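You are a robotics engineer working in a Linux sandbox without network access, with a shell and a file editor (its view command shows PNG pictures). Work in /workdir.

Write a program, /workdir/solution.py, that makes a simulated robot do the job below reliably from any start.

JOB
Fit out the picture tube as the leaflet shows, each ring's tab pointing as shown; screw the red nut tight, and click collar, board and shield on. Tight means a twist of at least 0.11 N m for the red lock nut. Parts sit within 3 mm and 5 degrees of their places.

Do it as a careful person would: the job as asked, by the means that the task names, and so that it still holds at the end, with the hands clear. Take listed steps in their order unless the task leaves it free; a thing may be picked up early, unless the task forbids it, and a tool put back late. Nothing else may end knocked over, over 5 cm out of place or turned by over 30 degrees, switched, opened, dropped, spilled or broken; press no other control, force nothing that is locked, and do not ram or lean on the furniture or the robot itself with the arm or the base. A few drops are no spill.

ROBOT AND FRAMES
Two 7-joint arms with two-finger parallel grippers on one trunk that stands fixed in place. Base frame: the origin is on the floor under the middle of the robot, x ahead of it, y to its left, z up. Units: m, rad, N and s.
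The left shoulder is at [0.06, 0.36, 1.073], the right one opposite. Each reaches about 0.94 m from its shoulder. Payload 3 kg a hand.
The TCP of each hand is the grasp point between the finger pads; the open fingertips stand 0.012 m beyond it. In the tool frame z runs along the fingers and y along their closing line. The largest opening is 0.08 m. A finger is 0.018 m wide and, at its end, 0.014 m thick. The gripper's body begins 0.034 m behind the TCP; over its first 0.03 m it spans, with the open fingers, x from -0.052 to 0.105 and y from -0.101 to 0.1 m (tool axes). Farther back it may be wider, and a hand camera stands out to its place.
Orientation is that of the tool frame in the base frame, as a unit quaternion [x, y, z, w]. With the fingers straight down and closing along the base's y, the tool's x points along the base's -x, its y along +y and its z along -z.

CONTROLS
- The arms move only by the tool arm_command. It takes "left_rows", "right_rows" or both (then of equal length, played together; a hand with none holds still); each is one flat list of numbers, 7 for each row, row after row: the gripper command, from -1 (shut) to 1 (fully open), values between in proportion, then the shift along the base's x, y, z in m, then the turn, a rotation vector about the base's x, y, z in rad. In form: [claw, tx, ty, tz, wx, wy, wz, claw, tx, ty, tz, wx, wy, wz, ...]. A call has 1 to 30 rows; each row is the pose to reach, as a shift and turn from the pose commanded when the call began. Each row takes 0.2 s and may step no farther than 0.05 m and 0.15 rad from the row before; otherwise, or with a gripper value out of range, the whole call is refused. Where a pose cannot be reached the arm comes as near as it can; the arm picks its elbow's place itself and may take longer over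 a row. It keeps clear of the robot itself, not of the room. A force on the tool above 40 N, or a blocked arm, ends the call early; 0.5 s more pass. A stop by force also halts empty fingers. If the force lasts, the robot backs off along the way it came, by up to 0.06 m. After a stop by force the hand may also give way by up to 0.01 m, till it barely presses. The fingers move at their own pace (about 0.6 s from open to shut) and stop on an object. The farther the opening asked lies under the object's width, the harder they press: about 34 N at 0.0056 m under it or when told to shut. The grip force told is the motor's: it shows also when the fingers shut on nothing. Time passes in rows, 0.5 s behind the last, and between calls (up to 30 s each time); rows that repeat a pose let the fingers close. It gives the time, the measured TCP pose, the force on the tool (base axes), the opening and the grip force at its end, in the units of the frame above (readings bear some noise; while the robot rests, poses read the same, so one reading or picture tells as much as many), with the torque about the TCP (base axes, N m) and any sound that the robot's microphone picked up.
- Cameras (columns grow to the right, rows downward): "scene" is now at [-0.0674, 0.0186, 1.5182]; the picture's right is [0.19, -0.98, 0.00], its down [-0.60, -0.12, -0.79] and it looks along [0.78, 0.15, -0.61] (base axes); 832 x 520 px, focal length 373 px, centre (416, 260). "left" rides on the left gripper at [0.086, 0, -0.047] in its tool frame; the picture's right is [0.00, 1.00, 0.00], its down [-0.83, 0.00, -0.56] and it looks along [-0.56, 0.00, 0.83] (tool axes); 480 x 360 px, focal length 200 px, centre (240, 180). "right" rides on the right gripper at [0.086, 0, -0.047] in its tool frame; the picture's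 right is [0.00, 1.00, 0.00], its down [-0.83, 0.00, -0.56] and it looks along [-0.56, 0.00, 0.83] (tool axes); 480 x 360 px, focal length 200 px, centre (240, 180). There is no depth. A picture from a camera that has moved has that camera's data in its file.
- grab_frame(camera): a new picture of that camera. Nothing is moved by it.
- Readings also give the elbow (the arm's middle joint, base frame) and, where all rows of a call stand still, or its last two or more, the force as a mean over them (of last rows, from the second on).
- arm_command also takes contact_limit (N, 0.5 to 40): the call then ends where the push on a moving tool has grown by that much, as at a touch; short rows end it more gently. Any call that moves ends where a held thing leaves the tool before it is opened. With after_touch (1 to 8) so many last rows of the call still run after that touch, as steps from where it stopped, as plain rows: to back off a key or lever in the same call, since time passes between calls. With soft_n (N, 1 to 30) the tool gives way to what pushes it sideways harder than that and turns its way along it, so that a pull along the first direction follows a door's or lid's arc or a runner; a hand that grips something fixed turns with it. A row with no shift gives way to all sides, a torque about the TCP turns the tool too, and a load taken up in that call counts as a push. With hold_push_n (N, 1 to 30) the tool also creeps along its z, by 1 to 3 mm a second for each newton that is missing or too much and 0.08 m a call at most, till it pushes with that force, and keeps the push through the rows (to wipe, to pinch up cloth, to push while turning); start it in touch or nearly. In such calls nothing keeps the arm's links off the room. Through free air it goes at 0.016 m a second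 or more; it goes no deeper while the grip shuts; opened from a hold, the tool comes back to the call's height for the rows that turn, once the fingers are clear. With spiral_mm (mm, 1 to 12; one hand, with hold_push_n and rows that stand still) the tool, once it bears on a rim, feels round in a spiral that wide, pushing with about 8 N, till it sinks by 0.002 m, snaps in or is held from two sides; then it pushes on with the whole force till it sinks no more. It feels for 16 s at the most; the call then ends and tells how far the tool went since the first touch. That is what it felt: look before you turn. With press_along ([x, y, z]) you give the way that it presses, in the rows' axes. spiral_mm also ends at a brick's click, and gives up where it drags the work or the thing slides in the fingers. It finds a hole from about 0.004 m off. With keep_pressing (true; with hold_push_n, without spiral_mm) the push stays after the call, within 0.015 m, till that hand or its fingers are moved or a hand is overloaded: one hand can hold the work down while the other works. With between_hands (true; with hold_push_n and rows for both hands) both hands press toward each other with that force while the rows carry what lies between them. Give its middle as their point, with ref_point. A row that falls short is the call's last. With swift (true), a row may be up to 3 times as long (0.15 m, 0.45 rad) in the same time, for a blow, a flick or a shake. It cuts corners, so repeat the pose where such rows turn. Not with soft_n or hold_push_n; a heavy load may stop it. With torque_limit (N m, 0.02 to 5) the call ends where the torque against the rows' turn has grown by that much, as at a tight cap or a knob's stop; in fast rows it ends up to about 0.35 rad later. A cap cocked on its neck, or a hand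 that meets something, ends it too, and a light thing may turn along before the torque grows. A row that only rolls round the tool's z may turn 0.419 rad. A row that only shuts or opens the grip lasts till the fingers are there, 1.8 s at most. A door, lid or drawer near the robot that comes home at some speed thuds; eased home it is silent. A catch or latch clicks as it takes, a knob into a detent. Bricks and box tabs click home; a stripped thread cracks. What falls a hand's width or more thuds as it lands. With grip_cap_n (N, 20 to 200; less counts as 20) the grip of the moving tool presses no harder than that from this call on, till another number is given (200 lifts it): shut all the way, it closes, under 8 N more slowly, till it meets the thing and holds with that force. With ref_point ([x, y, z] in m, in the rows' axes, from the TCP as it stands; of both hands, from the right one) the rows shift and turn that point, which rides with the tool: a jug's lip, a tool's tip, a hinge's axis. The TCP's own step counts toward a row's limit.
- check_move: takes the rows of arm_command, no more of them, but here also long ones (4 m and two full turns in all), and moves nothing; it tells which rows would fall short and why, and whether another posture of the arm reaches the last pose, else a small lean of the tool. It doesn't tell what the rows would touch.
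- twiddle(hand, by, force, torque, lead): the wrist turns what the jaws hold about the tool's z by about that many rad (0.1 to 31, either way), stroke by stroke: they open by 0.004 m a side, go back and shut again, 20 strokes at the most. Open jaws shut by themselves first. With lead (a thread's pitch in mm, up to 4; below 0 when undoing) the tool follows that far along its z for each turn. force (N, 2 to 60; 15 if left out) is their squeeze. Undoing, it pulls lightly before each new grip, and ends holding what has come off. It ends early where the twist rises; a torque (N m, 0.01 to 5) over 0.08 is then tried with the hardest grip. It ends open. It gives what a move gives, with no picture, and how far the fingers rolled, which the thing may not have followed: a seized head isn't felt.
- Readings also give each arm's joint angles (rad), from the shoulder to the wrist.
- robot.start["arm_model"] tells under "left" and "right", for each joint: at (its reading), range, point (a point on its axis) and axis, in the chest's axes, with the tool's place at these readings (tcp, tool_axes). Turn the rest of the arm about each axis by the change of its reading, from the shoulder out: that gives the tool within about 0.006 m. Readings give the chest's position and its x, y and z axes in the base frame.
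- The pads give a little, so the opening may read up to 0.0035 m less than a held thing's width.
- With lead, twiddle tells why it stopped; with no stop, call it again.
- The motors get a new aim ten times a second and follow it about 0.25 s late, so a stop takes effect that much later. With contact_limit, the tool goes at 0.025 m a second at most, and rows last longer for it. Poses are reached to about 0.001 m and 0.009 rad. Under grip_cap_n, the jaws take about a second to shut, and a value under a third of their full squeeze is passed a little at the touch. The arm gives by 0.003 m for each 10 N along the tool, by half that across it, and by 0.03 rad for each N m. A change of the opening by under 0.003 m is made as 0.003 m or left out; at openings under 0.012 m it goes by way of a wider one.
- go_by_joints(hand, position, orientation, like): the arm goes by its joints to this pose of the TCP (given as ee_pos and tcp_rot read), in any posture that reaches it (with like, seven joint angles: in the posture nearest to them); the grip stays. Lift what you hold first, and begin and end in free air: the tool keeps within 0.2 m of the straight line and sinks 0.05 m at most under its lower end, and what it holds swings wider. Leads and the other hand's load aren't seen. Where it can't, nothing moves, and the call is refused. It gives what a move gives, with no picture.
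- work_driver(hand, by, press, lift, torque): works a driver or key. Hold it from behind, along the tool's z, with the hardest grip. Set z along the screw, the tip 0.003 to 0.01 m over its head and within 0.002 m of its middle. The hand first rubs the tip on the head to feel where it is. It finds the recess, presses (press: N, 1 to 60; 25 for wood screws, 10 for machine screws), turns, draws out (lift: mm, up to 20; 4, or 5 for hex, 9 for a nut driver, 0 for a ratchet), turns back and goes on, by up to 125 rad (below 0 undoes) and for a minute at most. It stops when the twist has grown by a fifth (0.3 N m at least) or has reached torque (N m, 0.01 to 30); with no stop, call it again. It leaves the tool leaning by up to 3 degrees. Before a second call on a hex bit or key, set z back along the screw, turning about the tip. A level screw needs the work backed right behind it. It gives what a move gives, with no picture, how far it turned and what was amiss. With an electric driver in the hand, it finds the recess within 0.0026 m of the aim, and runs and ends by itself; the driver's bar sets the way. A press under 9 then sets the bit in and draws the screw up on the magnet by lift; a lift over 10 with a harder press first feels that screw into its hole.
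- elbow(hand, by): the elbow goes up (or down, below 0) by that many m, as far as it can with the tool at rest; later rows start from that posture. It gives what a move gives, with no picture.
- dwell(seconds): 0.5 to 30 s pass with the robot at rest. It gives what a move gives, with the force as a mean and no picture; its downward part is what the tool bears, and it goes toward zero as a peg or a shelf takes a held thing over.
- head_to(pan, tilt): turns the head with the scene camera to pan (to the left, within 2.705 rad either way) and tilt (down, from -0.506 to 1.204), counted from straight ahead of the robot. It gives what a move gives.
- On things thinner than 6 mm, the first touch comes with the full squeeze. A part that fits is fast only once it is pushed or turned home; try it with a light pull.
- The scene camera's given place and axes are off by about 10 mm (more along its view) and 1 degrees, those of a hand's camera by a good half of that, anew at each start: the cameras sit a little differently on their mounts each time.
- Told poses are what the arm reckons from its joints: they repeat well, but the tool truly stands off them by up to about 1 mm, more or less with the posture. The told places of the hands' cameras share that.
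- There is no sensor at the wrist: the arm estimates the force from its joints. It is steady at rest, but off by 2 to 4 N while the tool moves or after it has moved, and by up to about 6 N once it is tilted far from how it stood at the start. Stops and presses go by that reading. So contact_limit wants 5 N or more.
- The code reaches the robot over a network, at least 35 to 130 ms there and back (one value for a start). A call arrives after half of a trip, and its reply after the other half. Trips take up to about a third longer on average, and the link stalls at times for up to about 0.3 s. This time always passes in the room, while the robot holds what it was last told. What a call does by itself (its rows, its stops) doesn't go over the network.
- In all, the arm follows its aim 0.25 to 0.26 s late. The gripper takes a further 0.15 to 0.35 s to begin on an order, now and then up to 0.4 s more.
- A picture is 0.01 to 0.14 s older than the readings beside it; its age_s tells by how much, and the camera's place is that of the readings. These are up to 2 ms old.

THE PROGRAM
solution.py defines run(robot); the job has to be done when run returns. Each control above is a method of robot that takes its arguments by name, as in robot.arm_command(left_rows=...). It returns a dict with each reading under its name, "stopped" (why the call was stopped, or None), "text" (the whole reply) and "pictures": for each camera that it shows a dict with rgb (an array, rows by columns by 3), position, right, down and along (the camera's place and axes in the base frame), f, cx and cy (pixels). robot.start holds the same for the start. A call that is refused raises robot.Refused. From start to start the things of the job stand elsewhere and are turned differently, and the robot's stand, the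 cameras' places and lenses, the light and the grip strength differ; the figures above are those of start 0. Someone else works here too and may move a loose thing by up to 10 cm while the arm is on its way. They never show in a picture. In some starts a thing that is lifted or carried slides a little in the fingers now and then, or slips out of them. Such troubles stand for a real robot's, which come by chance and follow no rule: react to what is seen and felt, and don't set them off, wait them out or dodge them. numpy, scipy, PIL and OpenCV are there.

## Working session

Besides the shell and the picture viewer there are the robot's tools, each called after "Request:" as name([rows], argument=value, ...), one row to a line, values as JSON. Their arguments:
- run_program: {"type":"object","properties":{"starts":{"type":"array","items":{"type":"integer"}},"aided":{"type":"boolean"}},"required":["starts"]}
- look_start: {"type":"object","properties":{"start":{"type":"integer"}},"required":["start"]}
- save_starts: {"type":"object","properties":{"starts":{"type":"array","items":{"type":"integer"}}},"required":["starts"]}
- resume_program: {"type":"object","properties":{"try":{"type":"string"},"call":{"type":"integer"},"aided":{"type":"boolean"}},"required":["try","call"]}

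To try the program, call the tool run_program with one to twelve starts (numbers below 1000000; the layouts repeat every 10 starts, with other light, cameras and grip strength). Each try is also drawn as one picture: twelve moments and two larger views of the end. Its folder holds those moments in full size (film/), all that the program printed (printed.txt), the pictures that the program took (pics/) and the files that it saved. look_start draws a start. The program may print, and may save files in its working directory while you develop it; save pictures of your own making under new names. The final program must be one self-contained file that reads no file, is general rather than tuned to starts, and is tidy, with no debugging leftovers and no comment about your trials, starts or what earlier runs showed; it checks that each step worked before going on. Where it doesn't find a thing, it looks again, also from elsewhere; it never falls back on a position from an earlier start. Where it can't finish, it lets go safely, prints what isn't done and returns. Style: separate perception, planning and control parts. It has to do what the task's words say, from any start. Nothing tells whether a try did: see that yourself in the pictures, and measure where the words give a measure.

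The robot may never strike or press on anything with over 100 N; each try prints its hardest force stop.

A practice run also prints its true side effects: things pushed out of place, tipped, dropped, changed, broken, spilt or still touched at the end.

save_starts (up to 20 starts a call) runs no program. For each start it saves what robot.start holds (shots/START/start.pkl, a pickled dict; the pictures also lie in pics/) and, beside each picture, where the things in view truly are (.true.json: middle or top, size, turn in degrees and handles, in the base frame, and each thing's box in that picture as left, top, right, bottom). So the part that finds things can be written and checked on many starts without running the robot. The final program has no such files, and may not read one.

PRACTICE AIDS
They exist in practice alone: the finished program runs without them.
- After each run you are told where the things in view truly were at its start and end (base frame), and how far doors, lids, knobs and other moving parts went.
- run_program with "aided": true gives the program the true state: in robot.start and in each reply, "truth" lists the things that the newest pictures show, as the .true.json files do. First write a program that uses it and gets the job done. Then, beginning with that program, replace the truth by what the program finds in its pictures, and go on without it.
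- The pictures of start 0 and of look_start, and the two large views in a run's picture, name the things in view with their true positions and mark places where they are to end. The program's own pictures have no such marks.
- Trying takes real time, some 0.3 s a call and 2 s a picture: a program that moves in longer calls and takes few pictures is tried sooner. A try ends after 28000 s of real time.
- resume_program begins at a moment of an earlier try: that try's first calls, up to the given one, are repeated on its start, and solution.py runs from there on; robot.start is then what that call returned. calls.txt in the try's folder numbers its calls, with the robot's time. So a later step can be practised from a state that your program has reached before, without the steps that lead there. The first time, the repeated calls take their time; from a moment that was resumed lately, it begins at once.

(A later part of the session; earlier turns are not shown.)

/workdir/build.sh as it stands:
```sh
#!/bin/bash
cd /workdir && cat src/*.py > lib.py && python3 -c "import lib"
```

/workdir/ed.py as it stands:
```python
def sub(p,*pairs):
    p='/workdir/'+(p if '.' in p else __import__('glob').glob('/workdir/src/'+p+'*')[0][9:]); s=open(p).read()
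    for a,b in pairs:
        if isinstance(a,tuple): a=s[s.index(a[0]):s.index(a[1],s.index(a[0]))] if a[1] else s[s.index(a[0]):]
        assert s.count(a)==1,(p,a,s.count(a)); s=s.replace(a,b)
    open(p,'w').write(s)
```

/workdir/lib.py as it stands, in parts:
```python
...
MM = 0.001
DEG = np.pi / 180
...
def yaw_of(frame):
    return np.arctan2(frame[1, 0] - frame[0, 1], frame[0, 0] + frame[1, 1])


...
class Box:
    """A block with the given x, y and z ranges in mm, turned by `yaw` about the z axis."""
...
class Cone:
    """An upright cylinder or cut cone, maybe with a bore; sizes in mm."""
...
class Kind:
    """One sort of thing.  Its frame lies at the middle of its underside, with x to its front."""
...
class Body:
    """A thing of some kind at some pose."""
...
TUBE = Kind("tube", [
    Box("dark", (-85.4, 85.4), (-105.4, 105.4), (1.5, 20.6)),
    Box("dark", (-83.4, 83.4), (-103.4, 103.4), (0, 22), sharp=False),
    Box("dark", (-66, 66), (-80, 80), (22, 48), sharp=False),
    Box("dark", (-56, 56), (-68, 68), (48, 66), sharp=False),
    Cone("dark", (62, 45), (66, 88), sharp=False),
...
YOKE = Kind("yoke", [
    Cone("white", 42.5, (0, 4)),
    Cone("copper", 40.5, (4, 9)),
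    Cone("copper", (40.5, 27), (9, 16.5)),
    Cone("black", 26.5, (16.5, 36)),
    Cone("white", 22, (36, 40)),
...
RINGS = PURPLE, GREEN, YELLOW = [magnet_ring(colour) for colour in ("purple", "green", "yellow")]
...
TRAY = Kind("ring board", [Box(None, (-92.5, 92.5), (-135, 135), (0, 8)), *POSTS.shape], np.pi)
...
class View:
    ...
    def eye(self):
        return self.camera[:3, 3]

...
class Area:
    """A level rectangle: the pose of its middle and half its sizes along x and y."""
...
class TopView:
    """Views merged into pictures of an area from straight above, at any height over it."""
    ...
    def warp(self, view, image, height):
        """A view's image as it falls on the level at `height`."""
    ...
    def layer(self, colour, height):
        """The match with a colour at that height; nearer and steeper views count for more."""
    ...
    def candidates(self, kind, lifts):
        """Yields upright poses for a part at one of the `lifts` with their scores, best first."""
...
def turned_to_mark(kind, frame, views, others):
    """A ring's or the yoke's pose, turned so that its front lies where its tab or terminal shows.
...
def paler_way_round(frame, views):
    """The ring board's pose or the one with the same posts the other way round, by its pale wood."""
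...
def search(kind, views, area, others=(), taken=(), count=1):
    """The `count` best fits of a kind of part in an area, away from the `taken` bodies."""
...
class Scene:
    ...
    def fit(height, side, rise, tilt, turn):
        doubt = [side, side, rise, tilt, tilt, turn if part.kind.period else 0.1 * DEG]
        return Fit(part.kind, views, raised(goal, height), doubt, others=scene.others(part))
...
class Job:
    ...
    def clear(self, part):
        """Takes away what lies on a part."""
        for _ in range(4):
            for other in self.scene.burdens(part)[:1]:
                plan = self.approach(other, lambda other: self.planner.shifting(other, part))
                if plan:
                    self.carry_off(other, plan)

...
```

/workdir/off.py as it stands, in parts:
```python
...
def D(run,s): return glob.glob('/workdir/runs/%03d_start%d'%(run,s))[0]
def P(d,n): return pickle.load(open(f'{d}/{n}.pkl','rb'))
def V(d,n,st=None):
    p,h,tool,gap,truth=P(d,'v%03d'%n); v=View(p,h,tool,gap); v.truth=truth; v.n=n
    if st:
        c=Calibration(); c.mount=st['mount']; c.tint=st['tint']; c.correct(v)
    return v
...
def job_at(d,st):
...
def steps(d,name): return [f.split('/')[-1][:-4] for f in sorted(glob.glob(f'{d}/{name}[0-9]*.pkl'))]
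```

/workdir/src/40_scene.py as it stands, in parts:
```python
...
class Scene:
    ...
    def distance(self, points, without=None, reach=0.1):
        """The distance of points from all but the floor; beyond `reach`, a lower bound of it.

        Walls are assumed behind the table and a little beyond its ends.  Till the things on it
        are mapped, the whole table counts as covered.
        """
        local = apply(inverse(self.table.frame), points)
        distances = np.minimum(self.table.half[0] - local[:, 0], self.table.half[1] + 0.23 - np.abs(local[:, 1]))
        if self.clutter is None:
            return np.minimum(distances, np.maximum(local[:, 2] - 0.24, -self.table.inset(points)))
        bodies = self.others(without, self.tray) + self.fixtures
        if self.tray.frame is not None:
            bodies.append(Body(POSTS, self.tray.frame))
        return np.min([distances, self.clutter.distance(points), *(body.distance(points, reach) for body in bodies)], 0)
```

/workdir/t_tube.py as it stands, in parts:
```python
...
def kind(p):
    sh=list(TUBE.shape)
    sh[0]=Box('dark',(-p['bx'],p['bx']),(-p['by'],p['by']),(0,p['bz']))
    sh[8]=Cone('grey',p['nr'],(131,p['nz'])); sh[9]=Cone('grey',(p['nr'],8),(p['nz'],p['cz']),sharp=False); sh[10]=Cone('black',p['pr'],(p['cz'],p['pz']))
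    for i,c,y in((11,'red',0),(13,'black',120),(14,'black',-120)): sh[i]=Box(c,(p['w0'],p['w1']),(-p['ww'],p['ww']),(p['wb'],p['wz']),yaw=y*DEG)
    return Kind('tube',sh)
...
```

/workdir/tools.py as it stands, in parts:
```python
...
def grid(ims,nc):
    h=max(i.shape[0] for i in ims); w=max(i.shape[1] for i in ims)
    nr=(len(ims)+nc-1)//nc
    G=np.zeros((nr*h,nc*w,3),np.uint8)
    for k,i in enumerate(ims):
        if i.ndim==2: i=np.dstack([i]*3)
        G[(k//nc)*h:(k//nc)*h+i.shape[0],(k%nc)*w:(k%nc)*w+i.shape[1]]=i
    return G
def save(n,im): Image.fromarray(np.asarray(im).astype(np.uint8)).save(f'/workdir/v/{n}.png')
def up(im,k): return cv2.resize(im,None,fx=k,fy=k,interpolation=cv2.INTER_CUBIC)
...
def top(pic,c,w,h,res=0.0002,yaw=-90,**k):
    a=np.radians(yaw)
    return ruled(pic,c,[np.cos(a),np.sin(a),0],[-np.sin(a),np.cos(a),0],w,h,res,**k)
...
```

```bash
cd /workdir; grep -A12 -m1 "APPROACH board" runs/025_start48/log.txt | cut -c1-220; python3 - <<'E'
from off import *
d=D(25,48)
for f in steps(d,'confirm'):
    st,b=P(d,f)
    if b[0]==10: print(f,b)
import re
ns=[int(f[7:]) for f in steps(d,'confirm') if P(d,f)[1][0]==10]
ims=[V(d,n).rgb for n in (ns[0]-1,ns[0],ns[0]+1,ns[0]+2,ns[1]-1,ns[1])]
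save('a',grid(ims,3))
E
```

```text
 170 c90  APPROACH board
 180 c93   confirm v34 board [952.9, 504.8, 858.7] y99 t0 | 0.65/0.85 0.67/0.88 0.54/0.85 0.55/0.86
 180 c93  DRAG board left shift [-105.2  -76.4    0. ] turn 20
 186 c96     l arm_com {'contact_limit': 6} [947.1, 511.1, 894.6] F [1.3, -0.3, 1.1] gap 0.0 J3 -0.072 ['stopped in row 10 (left hand): TOUCH']
 193 c97     l arm_com {'hold_push_n': 8} [841.5, 432.8, 894.7] F [3.4, 0.9, 7.5] gap 0.0 J3 -0.204 []
 196 c99  APPROACH board
 196 c99   FIND board
 203 c103   find_things v36 tube [705, 200, 860]; yoke [737, 476, 861]; purple ring [687, -33, 876]; spacer [753, -168, 876]; green ring [686, -100, 875]; spacer [754, -101, 876]; yellow ring [685, -167, 877]; spacer [75
 212 c107  confirm v38 board [848.5, 427.2, 859.6] y119 t0 | 0.68/0.78 0.65/0.77 0.64/0.78 0.64/0.79
 212 c107 ATTEMPT yoke
 212 c107  APPROACH yoke
 220 c111   confirm v40 yoke [731.3, 473.8, 863.6] y179 t5 | 0.63/0.56 0.68/0.74 0.67/0.74 0.64/0.54 0.67/0.74 0.68/0.73
 220 c111  TAKE yoke left yaw 225 lean 0 cost 1.3 goal [0.705, 0.2, 0.964]
confirm034 (10, [34], [13, 12, 4])
confirm038 (10, [37, 38], [36, 35])
confirm089 (10, [88, 89], [37, 38, 36, 35])
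```

View /workdir/v/a.png

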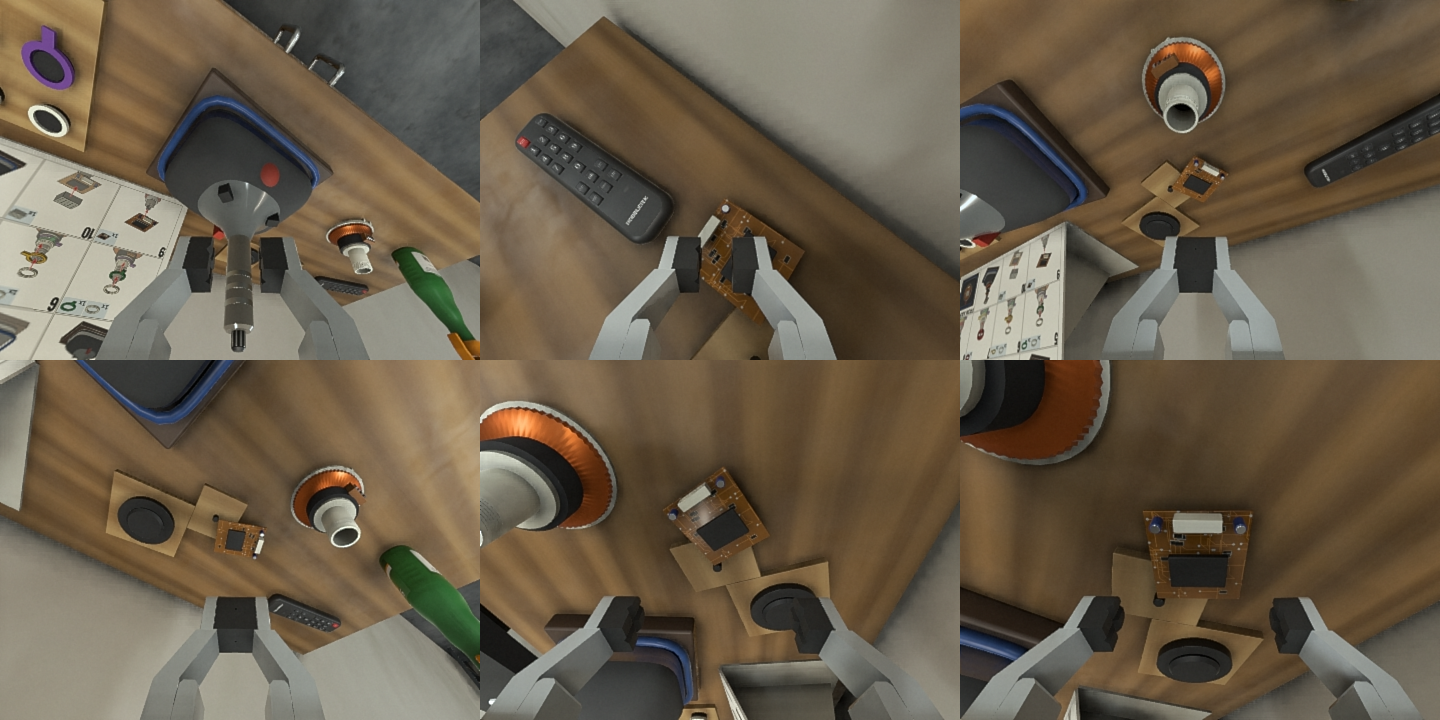

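```bash
cd /workdir; sed -n 1,125p src/30_camera.py
```

```text
# ======================================================================================
# Perception
# ======================================================================================

# Colour classes as (low, high) ranges of hue (degrees), saturation and value, in a picture
# whose white balance and brightness have been evened out.
ANY = (-999, 999)
COLOURS = {
    "purple": ((253, 310), (0.2, 9), (0.15, 9)),
    "green": ((85, 175), (0.2, 9), (0.15, 9)),
    "yellow": ((40, 75), (0.4, 9), (0.4, 9)),
    "red": ((-25, 14), (0.42, 9), (0.15, 9)),
    "blue": ((200, 252), (0.2, 9), (0.15, 9)),
    "copper": ((11, 26), (0.54, 9), (0.2, 9)),
    "brown": ((16, 36), (0.54, 9), (0.25, 9)),
    "tan": ((14, 36), (0.38, 9), (0.22, 9)),
    "wood": ((20, 42), (0.25, 0.62), (0.2, 9)),
    "table": ((20, 42), (0.25, 0.7), (0.4, 9)),
    "white": (ANY, (-9, 0.24), (0.52, 9)),
    "steel": (ANY, (-9, 0.24), (0.36, 9)),
    "grey": (ANY, (-9, 0.2), (0.33, 9)),
    "dark": (ANY, ANY, (-9, 0.42)),
    "black": (ANY, (-9, 0.5), (-9, 0.35)),
}
LOOK_ALIKE = ({"white", "steel", "grey"}, {"dark", "black"}, {"copper", "brown", "tan", "wood"})


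def alike(colour, other):
    return colour == other or any({colour, other} <= group for group in LOOK_ALIKE)


def colour_match(hsv, colour):
    """How well (0 to 1) each pixel fits a colour class."""
    match = np.ones(hsv.shape[:-1], np.float32)
    for channel, ((low, high), softness) in enumerate(zip(COLOURS[colour], (6, 0.12, 0.14))):
        inside = np.minimum(hsv[..., channel] - low, high - hsv[..., channel])
        match *= np.clip(0.5 + inside / softness, 0, 1)
    return match


def sample(image, pixels):
    """Bilinear samples of `image` at pixels[..., (column, row)]."""
    flat = pixels.reshape(-1, 2).astype(np.float32)
    padded = np.zeros((len(flat) // 1000 + 1, 1000, 2), np.float32)
    padded.reshape(-1, 2)[:len(flat)] = flat
    values = cv2.remap(image, padded, None, cv2.INTER_LINEAR, borderMode=cv2.BORDER_REPLICATE)
    values = values.reshape(-1, *image.shape[2:])[:len(flat)]
    return values.reshape(pixels.shape[:-1] + image.shape[2:])


def camera_pose(picture):
    axes = np.transpose([picture["right"], picture["down"], picture["along"]])
    return pose(picture["position"], Rotation.from_matrix(axes).as_rotvec())


class View:
    """A picture of a hand camera with the place that it was taken from."""

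    def __init__(self, picture, hand, tool, gap):
        self.hand, self.tool, self.gap = hand, tool, gap
        self.rgb = np.asarray(picture["rgb"], np.uint8)
        self.focal = float(picture["f"])
        self.centre = np.array([picture["cx"], picture["cy"]], float) - 0.5
        self.told = self.camera = camera_pose(picture)
        self.body = Body(hand_kind(round(gap / MM)), tool)
        self.maps = {}

    def finger_tint(self):
        """The colour cast, read off the grey fingers."""
        spots = [(0.0105, side * (self.gap / 2 + y), z) for side in (-1, 1)
                 for y in (0.008, 0.011, 0.014) for z in (-0.018, -0.021, -0.024)]
        colours = sample(self.rgb, self.project(apply(self.tool, np.array(spots)))[0]) + 1.0
        return np.median(colours / colours[:, 1:2], axis=0)

    def balance(self, tint):
        """Evens out the colour cast, and the brightness by that of the wood in view."""
        hsv = cv2.cvtColor(np.float32(self.rgb / (255 * tint)), cv2.COLOR_RGB2HSV)
        hsv[..., 0] = (hsv[..., 0] + 40) % 360 - 40
        wood = hsv[colour_match(hsv, "wood") > 0.5, 2]
        if len(wood) > 3000:
            hsv[..., 2] *= np.clip(0.62 / np.quantile(wood, 0.6), 0.7, 1.6)
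        self.hsv, self.maps = hsv, {}
        self.open = self.open_mask()
        pixels = np.dstack(np.meshgrid(*map(np.arange, self.rgb.shape[1::-1]))).astype(float)
        self.steepness = np.float32(np.maximum(-self.rays(pixels)[..., 2], 0) * self.open)
        self.steepness[0], self.steepness[:, 0], self.steepness[:, -1] = 0, 0, 0
        self.smooth = cv2.GaussianBlur(np.float32(self.rgb) / 255, (0, 0), 0.6)

    def colour(self, name):
        if name not in self.maps:
            self.maps[name] = self.dark_spots() if name == "hole" else colour_match(self.hsv, name)
        return self.maps[name]

    def dark_spots(self):
        grey = self.smooth.mean(2)
        around = cv2.morphologyEx(grey, cv2.MORPH_CLOSE, cv2.getStructuringElement(cv2.MORPH_ELLIPSE, (11, 11)))
        return np.clip(4 * (around - grey) / (around + 0.05) - 0.4, 0, 1)

    @property
    def eye(self):
        return self.camera[:3, 3]

    def project(self, points):
        """Pixels and depths of `points`."""
        local = (points - self.eye) @ self.camera[:3, :3]
        depth = np.maximum(local[..., 2], 1e-4)
        return self.centre + self.focal * local[..., :2] / depth[..., None], depth

    def rays(self, pixels):
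        local = np.concatenate([(pixels - self.centre) / self.focal, np.ones_like(pixels[..., :1])], -1)
        return unit(local @ self.camera[:3, :3].T)

    def open_mask(self):
        """1 where the camera's own hand does not hide the room."""
        mask = np.ones(self.rgb.shape[:2], np.uint8)
        mask[338:] = 0
        for side in (-1, 1):
            corners = [(x, side * (self.gap / 2 + y), z) for x in (-0.014, 0.014)
                       for y, z in ((-0.004, 0.016), (0.018, 0.016), (-0.004, -0.04), (0.034, -0.04))]
            pixels, _ = self.project(apply(self.tool, np.array(corners)))
            cv2.fillConvexPoly(mask, cv2.convexHull(np.int32(pixels.clip(-3000, 3000))), 0)
        return mask


def pad_corners(views, mount):
```

```bash
cd /workdir; cat > t_rest.py <<'E'
from off import *
def top_rgb(run,s,cell=2.5*MM,h=8*MM):
    d=D(run,s); f=steps(d,'find_things')[0]; st,(ns,ar,_)=P(d,f)
    views=[V(d,n,st) for n in ns]; area=Area(*st['table']); top=TopView(views,area,cell)
    tot,w=0,1e-9
    for v in views:
        wt=v.steepness**6/np.float32(v.eye[2]-top.corner[2,3])**4
        tot=tot+np.dstack([top.warp(v,v.smooth[...,k]*wt,h) for k in range(3)]); w=w+top.warp(v,wt,h)
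    return tot/w[...,None],views,top,st
if __name__=='__main__':
    ims=[]
    for s in (40,42,43,44,45,46,47,48,49):
        im=top_rgb(25,s)[0]; im=np.rot90(im,1)[:,::-1]
        ims.append(cv2.resize(np.uint8(np.clip(im*255*1.2,0,255)),(480,210)))
    save('a',grid(ims,3))
E
python3 t_rest.py
```

```text
(no output)
```

View /workdir/v/a.png

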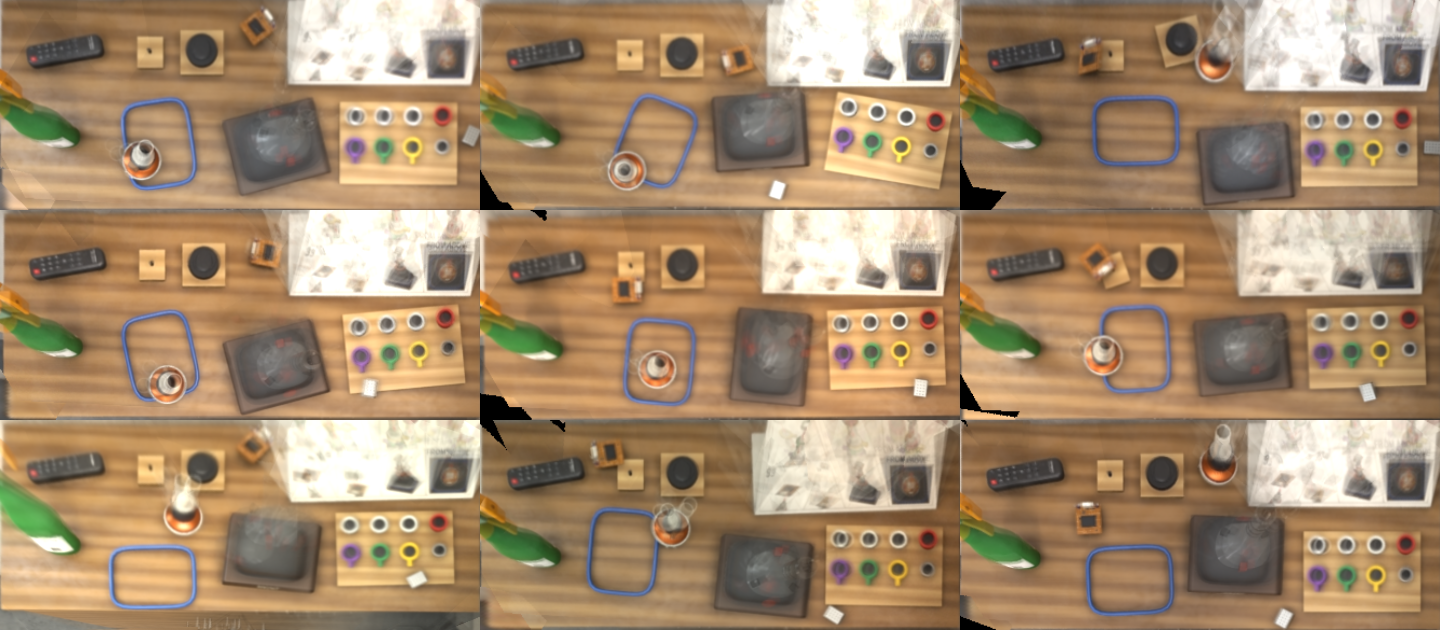

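```bash
cd /workdir; python3 - <<'E'
from off import *
d=D(23,30); seen={}
for n in range(3,30):
    for t in V(d,n).truth or []:
        if 'rest' in t['name'] or 'ring board' in t['name']: seen[t['name']]=t
for t in seen.values(): print(t)
d=D(25,48); st=P(d,'confirm038')[0]
ims=[up(V(d,38).rgb[140:340,120:340],3),up(V(d,37).rgb[130:330,150:370],3)]
save('a',grid(ims,2))
E
grep -n find_things runs/025_start47/log.txt | cut -c1-100,330-600; cat src/10_geometry.py | sed -n 100,292p
```

```text
{'name': 'ring board', 'centre': [0.705, -0.118, 0.869], 'size': [0.27, 0.185, 0.019], 'yaw': -90.0, 'tilt': 0, 'foot_top_z': [0.86, 0.878]}
{'name': 'yoke rest', 'centre': [0.91, 0.335, 0.87], 'size': [0.1, 0.1, 0.021], 'yaw': -90.0, 'tilt': 0, 'foot_top_z': [0.86, 0.881]}
{'name': 'board rest', 'centre': [0.91, 0.455, 0.868], 'size': [0.06, 0.07, 0.016], 'yaw': -90.0, 'tilt': 0, 'foot_top_z': [0.86, 0.876]}
4:  42 c28   find_things v14 tube [616, -299, 860]; coil [770, -63, 860]; yoke [828, -219, 864]; pur]; shield [334, -493, 868]; ring board LOST | 0.57/0.86 0.32/0.72 0.84/0.82 0.84/0.83 0.48/0.69 0.53/0.75 0.52/0.77 0.35/0.74
7:  99 c48   find_things v22 tube [616, -299, 860]; coil [770, -63, 860]; yoke [828, -219, 864]; pur]; shield [334, -493, 868]; ring board LOST | 0.65/0.07 0.66/0.07 0.63/0.10 0.63/0.10 0.38/0.19 0.40/0.12 0.41/0.14 0.41/0.14
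10: 138 c68   find_things v30 tube [616, -299, 860]; coil [770, -63, 860]; yoke [828, -219, 864]; pu0]; shield [334, -493, 868]; ring board LOST | 0.65/0.05 0.65/0.05 0.64/0.09 0.64/0.10 0.11/0.05 0.12/0.05 0.37/0.14 0.39/0.14

    def __init__(self, colour, x, y, z, yaw=0.0, sharp=True):
        self.colour, self.sharp = colour, sharp
        self.low, self.high = np.array([x, y, z], float).T * MM
        self.axes = upright((0, 0, 0), yaw)[:3, :3]

    def distance(self, points):
        points = points @ self.axes
        beyond = np.maximum(self.low - points, points - self.high)
        return norm(np.maximum(beyond, 0)) + np.minimum(beyond.max(-1), 0)

    def hit(self, origins, rays):
        """How far each ray goes till it meets the solid (infinite where it misses)."""
        origins, rays = origins @ self.axes, rays @ self.axes + 1e-12
        first, second = (self.low - origins) / rays, (self.high - origins) / rays
        enter, leave = np.minimum(first, second).max(-1), np.maximum(first, second).min(-1)
        return np.where((enter < leave) & (enter > 0), enter, np.inf)

    def edges(self, eye, spacing):
        """Points and directions of the lines that may show as edges from `eye`."""
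        points, directions = [], []
        for axis in range(3):
            others = [a for a in range(3) if a != axis]
            along = spread(self.low[axis], self.high[axis], spacing)
            for corner in itertools.product(*[(self.low[a], self.high[a]) for a in others]):
                line = np.empty((len(along), 3))
                line[:, axis], line[:, others] = along, corner
                points.append(line)
                directions.append(np.tile(np.eye(3)[axis], (len(along), 1)))
        return np.concatenate(points) @ self.axes.T, np.concatenate(directions) @ self.axes.T


class Cone:
    """An upright cylinder or cut cone, maybe with a bore; sizes in mm."""

    def __init__(self, colour, radius, z, bore=0.0, at=(0, 0), sharp=True):
        self.colour, self.sharp = colour, sharp
        self.radii, self.heights = np.broadcast_to(radius, 2) * MM, np.array(z) * MM
        self.bore, self.middle = bore * MM, np.array([*at, 0]) * MM
        self.slope = np.diff(self.radii)[0] / np.diff(self.heights)[0]

    def _radius(self, z):
        return self.radii[0] + self.slope * (z - self.heights[0])

    def distance(self, points):
        points = points - self.middle
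        radial, z = norm(points[..., :2]), points[..., 2]
        foot = np.clip(z + (radial - self._radius(z)) * self.slope / (1 + self.slope ** 2), *self.heights)
        side = np.hypot(radial - self._radius(foot), z - foot)
        ends = [np.hypot(np.maximum(radial - r, 0), z - height) for r, height in zip(self.radii, self.heights)]
        inside = (radial < self._radius(z)) & (self.heights[0] < z) & (z < self.heights[1])
        return np.minimum(side, np.minimum(*ends)) * np.where(inside, -1, 1)

    @staticmethod
    def _within(origins, rays, radius, growth):
        """The stretch of each ray that lies within a radius that grows along it."""
        a = (rays[..., :2] ** 2).sum(-1) - growth ** 2 + 1e-12
        b = (origins[..., :2] * rays[..., :2]).sum(-1) - radius * growth
        c = (origins[..., :2] ** 2).sum(-1) - radius ** 2
        root = np.sqrt(np.maximum(b * b - a * c, 0)) / np.abs(a)
        near, far = -b / a - root, -b / a + root
        return (np.where(a > 0, near, np.where(growth > 0, far, -np.inf)),
                np.where(a > 0, far, np.where(growth > 0, np.inf, near)))

    def hit(self, origins, rays):
        origins, rise = origins - self.middle, rays[..., 2] + 1e-12
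        first, second = ((height - origins[..., 2]) / rise for height in self.heights)
        enter, leave = self._within(origins, rays, self._radius(origins[..., 2]), self.slope * rise)
        enter, leave = np.maximum(enter, np.minimum(first, second)), np.minimum(leave, np.maximum(first, second))
        if self.bore:
            hole, wall = self._within(origins, rays, self.bore, 0.0)
            enter = np.where((hole < enter) & (enter < wall), wall, enter)
        return np.where((enter < leave) & (enter > 0), enter, np.inf)

    def edges(self, eye, spacing):
        points, directions = [], []
        circles = list(zip(self.radii, self.heights)) + [(self.bore, z) for z in self.heights if self.bore]
        for radius, z in circles:
            angles = spread(0, 2 * np.pi, spacing / radius)
            outward = heading(angles)
            points.append(outward * radius + UP * z)
            directions.append(np.cross(UP, outward))
        eye = eye - self.middle
        cosine = self._radius(eye[2]) / max(norm(eye[:2]), 1e-9)
        if abs(cosine) < 1:
            z = spread(*self.heights, spacing)
            for angle in np.arctan2(eye[1], eye[0]) + np.arccos(cosine) * np.array([-1, 1]):
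                outward = heading(angle)
                points.append(np.outer(self._radius(z), outward) + np.outer(z, UP))
                directions.append(np.tile(unit(UP + self.slope * outward), (len(z), 1)))
        return np.concatenate(points) + self.middle, np.concatenate(directions)


class Loop:
    """A level loop of round wire in the shape of a rounded rectangle; sizes in mm."""

    POWER = 5

    def __init__(self, colour, half_sizes, radius):
        self.colour, self.sharp = colour, True
        self.half, self.radius = np.array(half_sizes) * MM, radius * MM

    def _across(self, points):
        """The level offset of points from the wire's middle line, and the way outward."""
        scaled = points[..., :2] / self.half + 1e-9
        size = (np.abs(scaled) ** self.POWER).sum(-1, keepdims=True) ** (1 / self.POWER)
        slope = np.sign(scaled) * np.abs(scaled / size) ** (self.POWER - 1) / self.half
        return (size[..., 0] - 1) / norm(slope), unit(slope)

    def line(self, angles):
        """Points of the middle line at the given bearings, and the wire's direction there."""
        ways = np.c_[np.cos(angles), np.sin(angles)]
        points = ways / (np.abs(ways / self.half) ** self.POWER).sum(1, keepdims=True) ** (1 / self.POWER)
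        outward = np.c_[self._across(points)[1], np.zeros(len(ways))]
        return np.c_[points, np.full(len(ways), self.radius)], np.cross(UP, outward)

    def distance(self, points):
        return np.hypot(self._across(points)[0], points[..., 2] - self.radius) - self.radius

    def hit(self, origins, rays):
        reach = (self.radius - origins[..., 2]) / (rays[..., 2] + 1e-12)
        offset, outward = self._across(origins + reach[..., None] * rays)
        steepness = np.abs(rays[..., 2]) / np.hypot(rays[..., 2], (rays[..., :2] * outward).sum(-1))
        return np.where((np.abs(offset) * steepness < self.radius) & (reach > 0), reach, np.inf)

    def edges(self, eye, spacing):
        points, directions = self.line(spread(0, 2 * np.pi, spacing / self.half.mean()))
        side = unit(np.cross(directions, points - eye)) * self.radius
        return np.r_[points + side, points - side], np.r_[directions, directions]


class Moved:
    """A solid put at another pose."""

    def __init__(self, solid, frame):
        self.colour, self.sharp = solid.colour, solid.sharp
        self.solid, self.frame, self.back = solid, frame, inverse(frame)

    def distance(self, points):
        return self.solid.distance(apply(self.back, points))

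    def hit(self, origins, rays):
        return self.solid.hit(apply(self.back, origins), rays @ self.frame[:3, :3])

    def edges(self, eye, spacing):
        points, directions = self.solid.edges(apply(self.back, eye), spacing)
        return apply(self.frame, points), directions @ self.back[:3, :3]


class Kind:
    """One sort of thing.  Its frame lies at the middle of its underside, with x to its front."""

    def __init__(self, name, shape, period=2 * np.pi, mistakes=()):
        self.name, self.shape = name, shape
        self.period = period  # the turn after which it looks the same; 0 for a round thing
        self.mistakes = mistakes  # turns after which it looks nearly the same
        self.skin = np.concatenate([solid.edges(UP, 6 * MM)[0] for solid in shape])
        self.radius = norm(self.skin[:, :2]).max()
        self.bottom, self.height = self.skin[:, 2].min(), self.skin[:, 2].max()


class Body:
    """A thing of some kind at some pose."""

    def __init__(self, kind, frame):
        self.kind, self.frame = kind, frame

    def distance(self, points, reach=np.inf):
        """The distance of points from the body; beyond `reach`, a lower bound of it."""
        local = apply(inverse(self.frame), points)
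        distances = np.max([norm(local[:, :2]) - self.kind.radius, local[:, 2] - self.kind.height,
                            self.kind.bottom - local[:, 2]], 0)
        near = distances < reach
        if near.any():
            distances[near] = np.min([solid.distance(local[near]) for solid in self.kind.shape], 0)
        return distances


def cast(bodies, eye, rays):
    """How far each ray from `eye` goes, the number of the solid it meets (-1: none), and the solids."""
    reach, index, solids = np.full(len(rays), 1e6), np.full(len(rays), -1), []
    for body in bodies:
        kind, origin, local = body.kind, apply(inverse(body.frame), eye), rays @ body.frame[:3, :3]
        middle, half = (kind.height + kind.bottom) / 2, (kind.height - kind.bottom) / 2
        near = np.flatnonzero(norm(np.cross(local, origin - middle * UP)) < 1.05 * np.hypot(kind.radius, half))
        for number, solid in enumerate(kind.shape if len(near) else ()):
            hits = solid.hit(origin, local[near])
            first = hits < reach[near]
            reach[near[first]], index[near[first]] = hits[first], len(solids) + number
        solids += kind.shape
    return reach, index, solids
```

View /workdir/v/a.png

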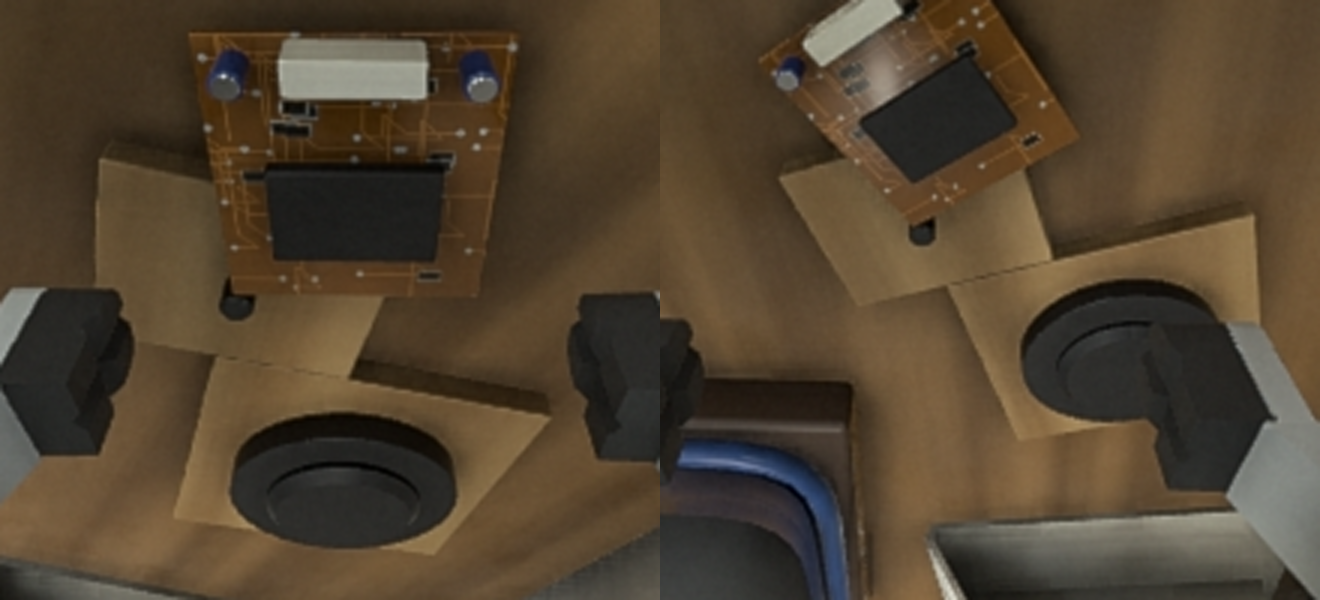

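```bash
cd /workdir; export OMP_NUM_THREADS=1; python3 - <<'E'
from ed import sub
sub('20',(('POSTS = Kind','\n# The leaflet'),'''STANDS = TRAY, YOKE_REST, BOARD_REST = [
    Kind(name, [Box("pale", (-length / 2, length / 2), (-width / 2, width / 2), (0, 8)), *posts], period)
    for name, length, width, period, posts in (
        ("ring board", 185, 270, np.pi, [Cone("black", radius, z, at=(x, y))
                                         for x in (14, -54) for y in (-100, -33.3, 33.3, 100)
                                         for radius, z in ((16, (8, 16)), (14, (16, 18.5)))]),
        ("yoke rest", 100, 100, np.pi / 2, [Cone("black", 36, (8, 18)), Cone("black", 24, (18, 21))]),
        ("board rest", 70, 60, np.pi, [Cone("black", 3.5, (8, 16))]))]
'''))
sub('30',('''    "table": (''','''    "pale": ((20, 42), (0.25, 0.62), (0.7, 9)),
    "table": ('''))
E
sed -i 's/Body(POSTS, self.tray.frame)/Body(TRAY, self.tray.frame)/' src/40_scene.py; ./build.sh
cat > t_stand.py <<'E'
from off import *
import sys
from multiprocessing import Pool
TRUE={}
def one(a):
    d=D(*a); f=steps(d,'find_things')[0]; st,(ns,ar,_)=P(d,f)
    st2=P(d,steps(d,'track_tube')[0])[0]
    j=job_at(d,st2); views=[V(d,n,st) for n in ns]; area=Area(*st['table']); sc=j.scene
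    others=[t for t in [sc.tube,*sc.parts] if t.frame is not None]; out='%d/%d'%a
    F=[]; _m=lib.measure
    def m(*a,**k): r=_m(*a,**k); F.append(r); return r
    lib.measure=m
    for k in lib.STANDS:
        F.clear(); r=search(k,views,area,others,[] if k is TRAY else [o for o in others if o.kind not in (TUBE,) and o not in sc.parts])
        out+=' | '+(' %s y%.0f '%((r[0].frame[:3,3]*1000).round().astype(int),yaw_of(r[0].frame)/DEG) if r else 'NONE ')+' '.join('%.2f/%.2f'%(f.score,f.support) for f in F)
        if r: others.append(Body(k,r[0].frame))
    lib.measure=_m
    return out
R=[(25,s) for s in (40,42,43,44,45,46,47,48,49)]+[(23,s) for s in (30,31,32,33,34,36,37,38)]+[(22,s) for s in (20,22,23,24,25,26,27,29)]
with Pool(2) as p:
    for o in p.imap(one,R[:int(sys.argv[1])]): print(o,flush=True)
E
time python3 t_stand.py 9
```

```text
25/40 |  [ 705 -119  859] y180 0.46/0.88 |  [910 335 857] y0 0.51/0.72 0.07/0.09 0.10/0.13 0.03/0.05 |  [910 455 859] y180 0.43/0.87 0.00/0.03
25/42 |  [ 711 -141  859] y170 0.53/0.86 |  [909 335 860] y0 0.64/0.65 |  [909 455 860] y0 0.62/0.77
25/43 |  [ 745 -219  859] y-180 0.54/0.83 |  [992 191 859] y14 0.57/0.66 |  [959 355 860] y-180 0.39/0.73 -0.00/0.51
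25/44 | NONE 0.39/0.43 0.32/0.42 0.02/0.22 |  [909 336 859] y-0 0.63/0.79 0.16/0.09 0.05/0.11 |  [909 455 860] y-0 0.63/0.97
25/45 |  [ 716 -137  859] y-178 0.56/0.88 |  [909 335 860] y0 0.58/0.61 |  [909 455 860] y-0 0.51/0.80
25/46 |  [ 673 -137  860] y-178 0.43/0.83 |  [860 335 861] y0 0.52/0.61 0.12/0.10 0.06/0.06 | NONE 0.14/0.08 0.10/0.14 0.18/0.20 0.15/0.00
25/47 |  [ 428 -514  860] y137 0.47/0.86 |  [ 881 -335  860] y-45 0.55/0.68 |  [ 967 -251  859] y-45 0.46/0.88
25/48 |  [ 699 -133  858] y179 0.54/0.86 |  [910 334 859] y-0 0.57/0.73 0.13/0.14 0.11/0.08 |  [910 455 859] y0 0.51/0.86 0.16/0.38
25/49 |  [ 688 -126  859] y180 0.54/0.83 |  [910 335 860] y0 0.56/0.79 0.26/0.18 0.12/0.14 |  [909 455 861] y-0 0.63/0.93
real	0m17.460s
user	0m31.892s
sys	0m0.404s
```

```bash
cd /workdir; export OMP_NUM_THREADS=1; python3 - <<'E'
from ed import sub
sub('20',('("ring board", 185, 270, np.pi, [Cone("black", radius, z, at=(x, y))\n                                         for x in (14, -54) for y in (-100, -33.3, 33.3, 100)\n                                         for radius, z in ((16, (8, 16)), (14, (16, 18.5)))]),',
'("ring board", 185, 270, 2 * np.pi, [Cone("black", radius, z, at=(x, y))\n                                             for x in (14, -54) for y in (-100, -33.3, 33.3, 100)\n                                             for radius, z in ((16, (8, 16)), (14, (16, 18.5)))]),'))
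sub('34',(('def paler_way_round','def measure'),''),
('''        if kind.name not in (TUBE.name, TRAY.name):''','''        if kind.name != TUBE.name and kind not in STANDS:'''),
('''    if turned and kind in (YOKE, TRAY, *RINGS):
        guess = paler_way_round(fit.frame, views) if kind is TRAY else turned_to_mark(kind, fit.frame, views, others)
''','''    if turned and kind in (YOKE, *RINGS):
        guess = turned_to_mark(kind, fit.frame, views, others)
'''))
E
./build.sh; time python3 t_stand.py 99; python3 - <<'E'
from off import *
ims=[]
for a in ((25,46),(23,36),(25,43)):
    d=D(*a); f=steps(d,'find_things')[0]; st,(ns,ar,_)=P(d,f); views=[V(d,n,st) for n in ns]; top=TopView(views,Area(*st['table']),2*MM)
    print([(c[0][:2,3].round(3),round(yaw_of(c[0])/DEG),round(float(c[1]),2)) for c in itertools.islice(top.candidates(BOARD_REST,(0,)),6)])
    ims.append(np.dstack([np.uint8(np.rot90(top.layer('pale',8*MM))[:,::-1]*255)]*3)[:230,:540])
save('a',grid(ims,3))
E
```

```text
25/40 |  [ 705 -119  859] y180 0.46/0.88 |  [910 335 857] y0 0.51/0.72 0.07/0.09 0.10/0.13 0.03/0.05 |  [910 455 859] y180 0.43/0.87 0.00/0.03
25/42 |  [ 711 -141  859] y170 0.52/0.86 |  [909 335 860] y0 0.64/0.65 |  [909 455 860] y0 0.62/0.77
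25/43 |  [ 745 -219  859] y-180 0.53/0.83 |  [992 191 859] y14 0.57/0.66 |  [959 355 860] y-180 0.39/0.73 -0.00/0.51
25/44 |  [ 714 -130  859] y-175 0.55/0.89 |  [909 336 859] y-0 0.63/0.79 0.16/0.09 0.05/0.11 |  [909 455 860] y-0 0.63/0.97
25/45 |  [ 716 -137  859] y-178 0.58/0.88 |  [909 335 860] y0 0.58/0.61 |  [909 455 860] y-0 0.51/0.80
25/46 |  [ 673 -137  860] y-178 0.43/0.84 |  [860 335 861] y0 0.52/0.61 0.12/0.10 0.06/0.06 | NONE 0.14/0.08 0.04/0.13 0.18/0.20 0.15/0.00
25/47 |  [ 428 -514  860] y137 0.46/0.86 |  [ 881 -335  860] y-45 0.55/0.68 |  [ 967 -251  859] y-45 0.46/0.88
25/48 |  [ 699 -133  858] y179 0.52/0.85 |  [910 334 859] y-0 0.57/0.73 0.13/0.14 0.11/0.08 |  [910 455 859] y0 0.51/0.86 0.16/0.38
25/49 |  [ 688 -126  859] y180 0.53/0.83 |  [910 335 860] y0 0.56/0.79 0.23/0.15 0.12/0.14 |  [909 455 861] y-0 0.63/0.93
23/30 |  [ 706 -118  861] y180 0.52/0.91 |  [910 334 860] y0 0.62/0.60 |  [910 454 860] y0 0.60/0.76
23/31 |  [700 -82 859] y-176 0.61/0.90 |  [910 336 860] y0 0.57/0.66 |  [909 456 861] y0 0.52/0.80
23/32 |  [ 711 -142  858] y170 0.53/0.88 |  [909 335 858] y0 0.61/0.77 0.11/0.10 0.03/0.08 |  [909 455 859] y-0 0.61/0.95
23/33 |  [ 746 -220  859] y-180 0.56/0.88 |  [992 192 859] y14 0.56/0.69 |  [958 355 860] y-180 0.37/0.80
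23/34 |  [ 715 -130  858] y-175 0.50/0.89 |  [910 335 860] y0 0.62/0.75 |  [909 455 860] y0 0.57/0.93
23/36 |  [ 672 -136  858] y-178 0.47/0.92 |  [860 335 858] y-0 0.64/0.81 0.12/0.05 |  [847 448 860] y20 0.36/0.86 0.07/0.05 -0.02/0.06 0.09/0.04
23/37 |  [ 429 -513  859] y137 0.47/0.87 |  [ 881 -335  860] y-45 0.52/0.79 0.17/0.13 |  [ 965 -250  861] y-45 0.54/0.90
23/38 |  [ 699 -133  860] y179 0.53/0.84 0.13/0.08 |  [909 335 859] y0 0.55/0.73 0.10/0.15 |  [909 455 860] y0 0.52/0.81 0.23/0.19
22/20 |  [ 705 -118  860] y180 0.57/0.87 |  [910 335 859] y0 0.12/0.24 0.60/0.71 |  [910 455 860] y0 0.59/0.84
22/22 |  [ 711 -141  859] y170 0.51/0.82 |  [909 335 860] y0 0.55/0.64 0.04/0.08 |  [908 455 861] y0 0.54/0.79
22/23 |  [ 746 -219  860] y-180 0.52/0.89 |  [992 191 860] y14 0.49/0.74 |  [960 355 860] y-180 0.35/0.86
22/24 |  [ 715 -130  859] y-175 0.45/0.88 |  [910 335 859] y90 0.67/0.88 |  [909 455 860] y0 0.63/0.95
22/25 |  [ 716 -137  859] y-178 0.51/0.84 |  [910 335 860] y0 0.62/0.66 0.19/0.21 |  [910 455 860] y0 0.56/0.85
22/26 |  [ 672 -137  859] y-178 0.45/0.84 |  [859 336 859] y-0 0.59/0.77 0.07/0.08 |  [845 449 861] y20 0.11/0.02 0.31/0.79 0.12/0.08 0.09/0.05
22/27 |  [ 430 -514  859] y137 0.47/0.86 |  [ 881 -335  861] y-45 0.59/0.81 0.09/0.08 0.07/0.08 |  [ 966 -251  861] y-44 0.51/0.91
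22/29 |  [ 687 -126  858] y180 0.49/0.84 |  [911 335 859] y-0 0.52/0.77 0.12/0.08 |  [910 455 861] y-0 0.44/0.97
[(array([ 0.6 , -0.04]), 96, 0.36), (array([ 0.61, -0.08]), 96, 0.36), (array([0.67, 0.8 ]), 78, 0.3), (array([0.51, 0.76]), 65, 0.27), (array([0.67, 0.76]), 96, 0.26), (array([0.58, 0.77]), 158, 0.23)]
[(array([ 0.61, -0.03]), 177, 0.29), (array([0.84, 0.31]), 90, 0.27), (array([0.85, 0.44]), 22, 0.26), (array([ 0.61, -0.07]), 115, 0.25), (array([0.83, 0.36]), 96, 0.25), (array([ 0.69, -0.07]), 28, 0.24)]
[(array([ 0.68, -0.11]), 176, 0.37), (array([0.96, 0.35]), 176, 0.35), (array([ 0.68, -0.15]), 96, 0.31), (array([0.96, 0.21]), 90, 0.3), (array([ 0.77, -0.15]), 27, 0.27), (array([ 0.68, -0.22]), 96, 0.27)]
real	0m34.143s
user	1m4.053s
sys	0m0.655s
```

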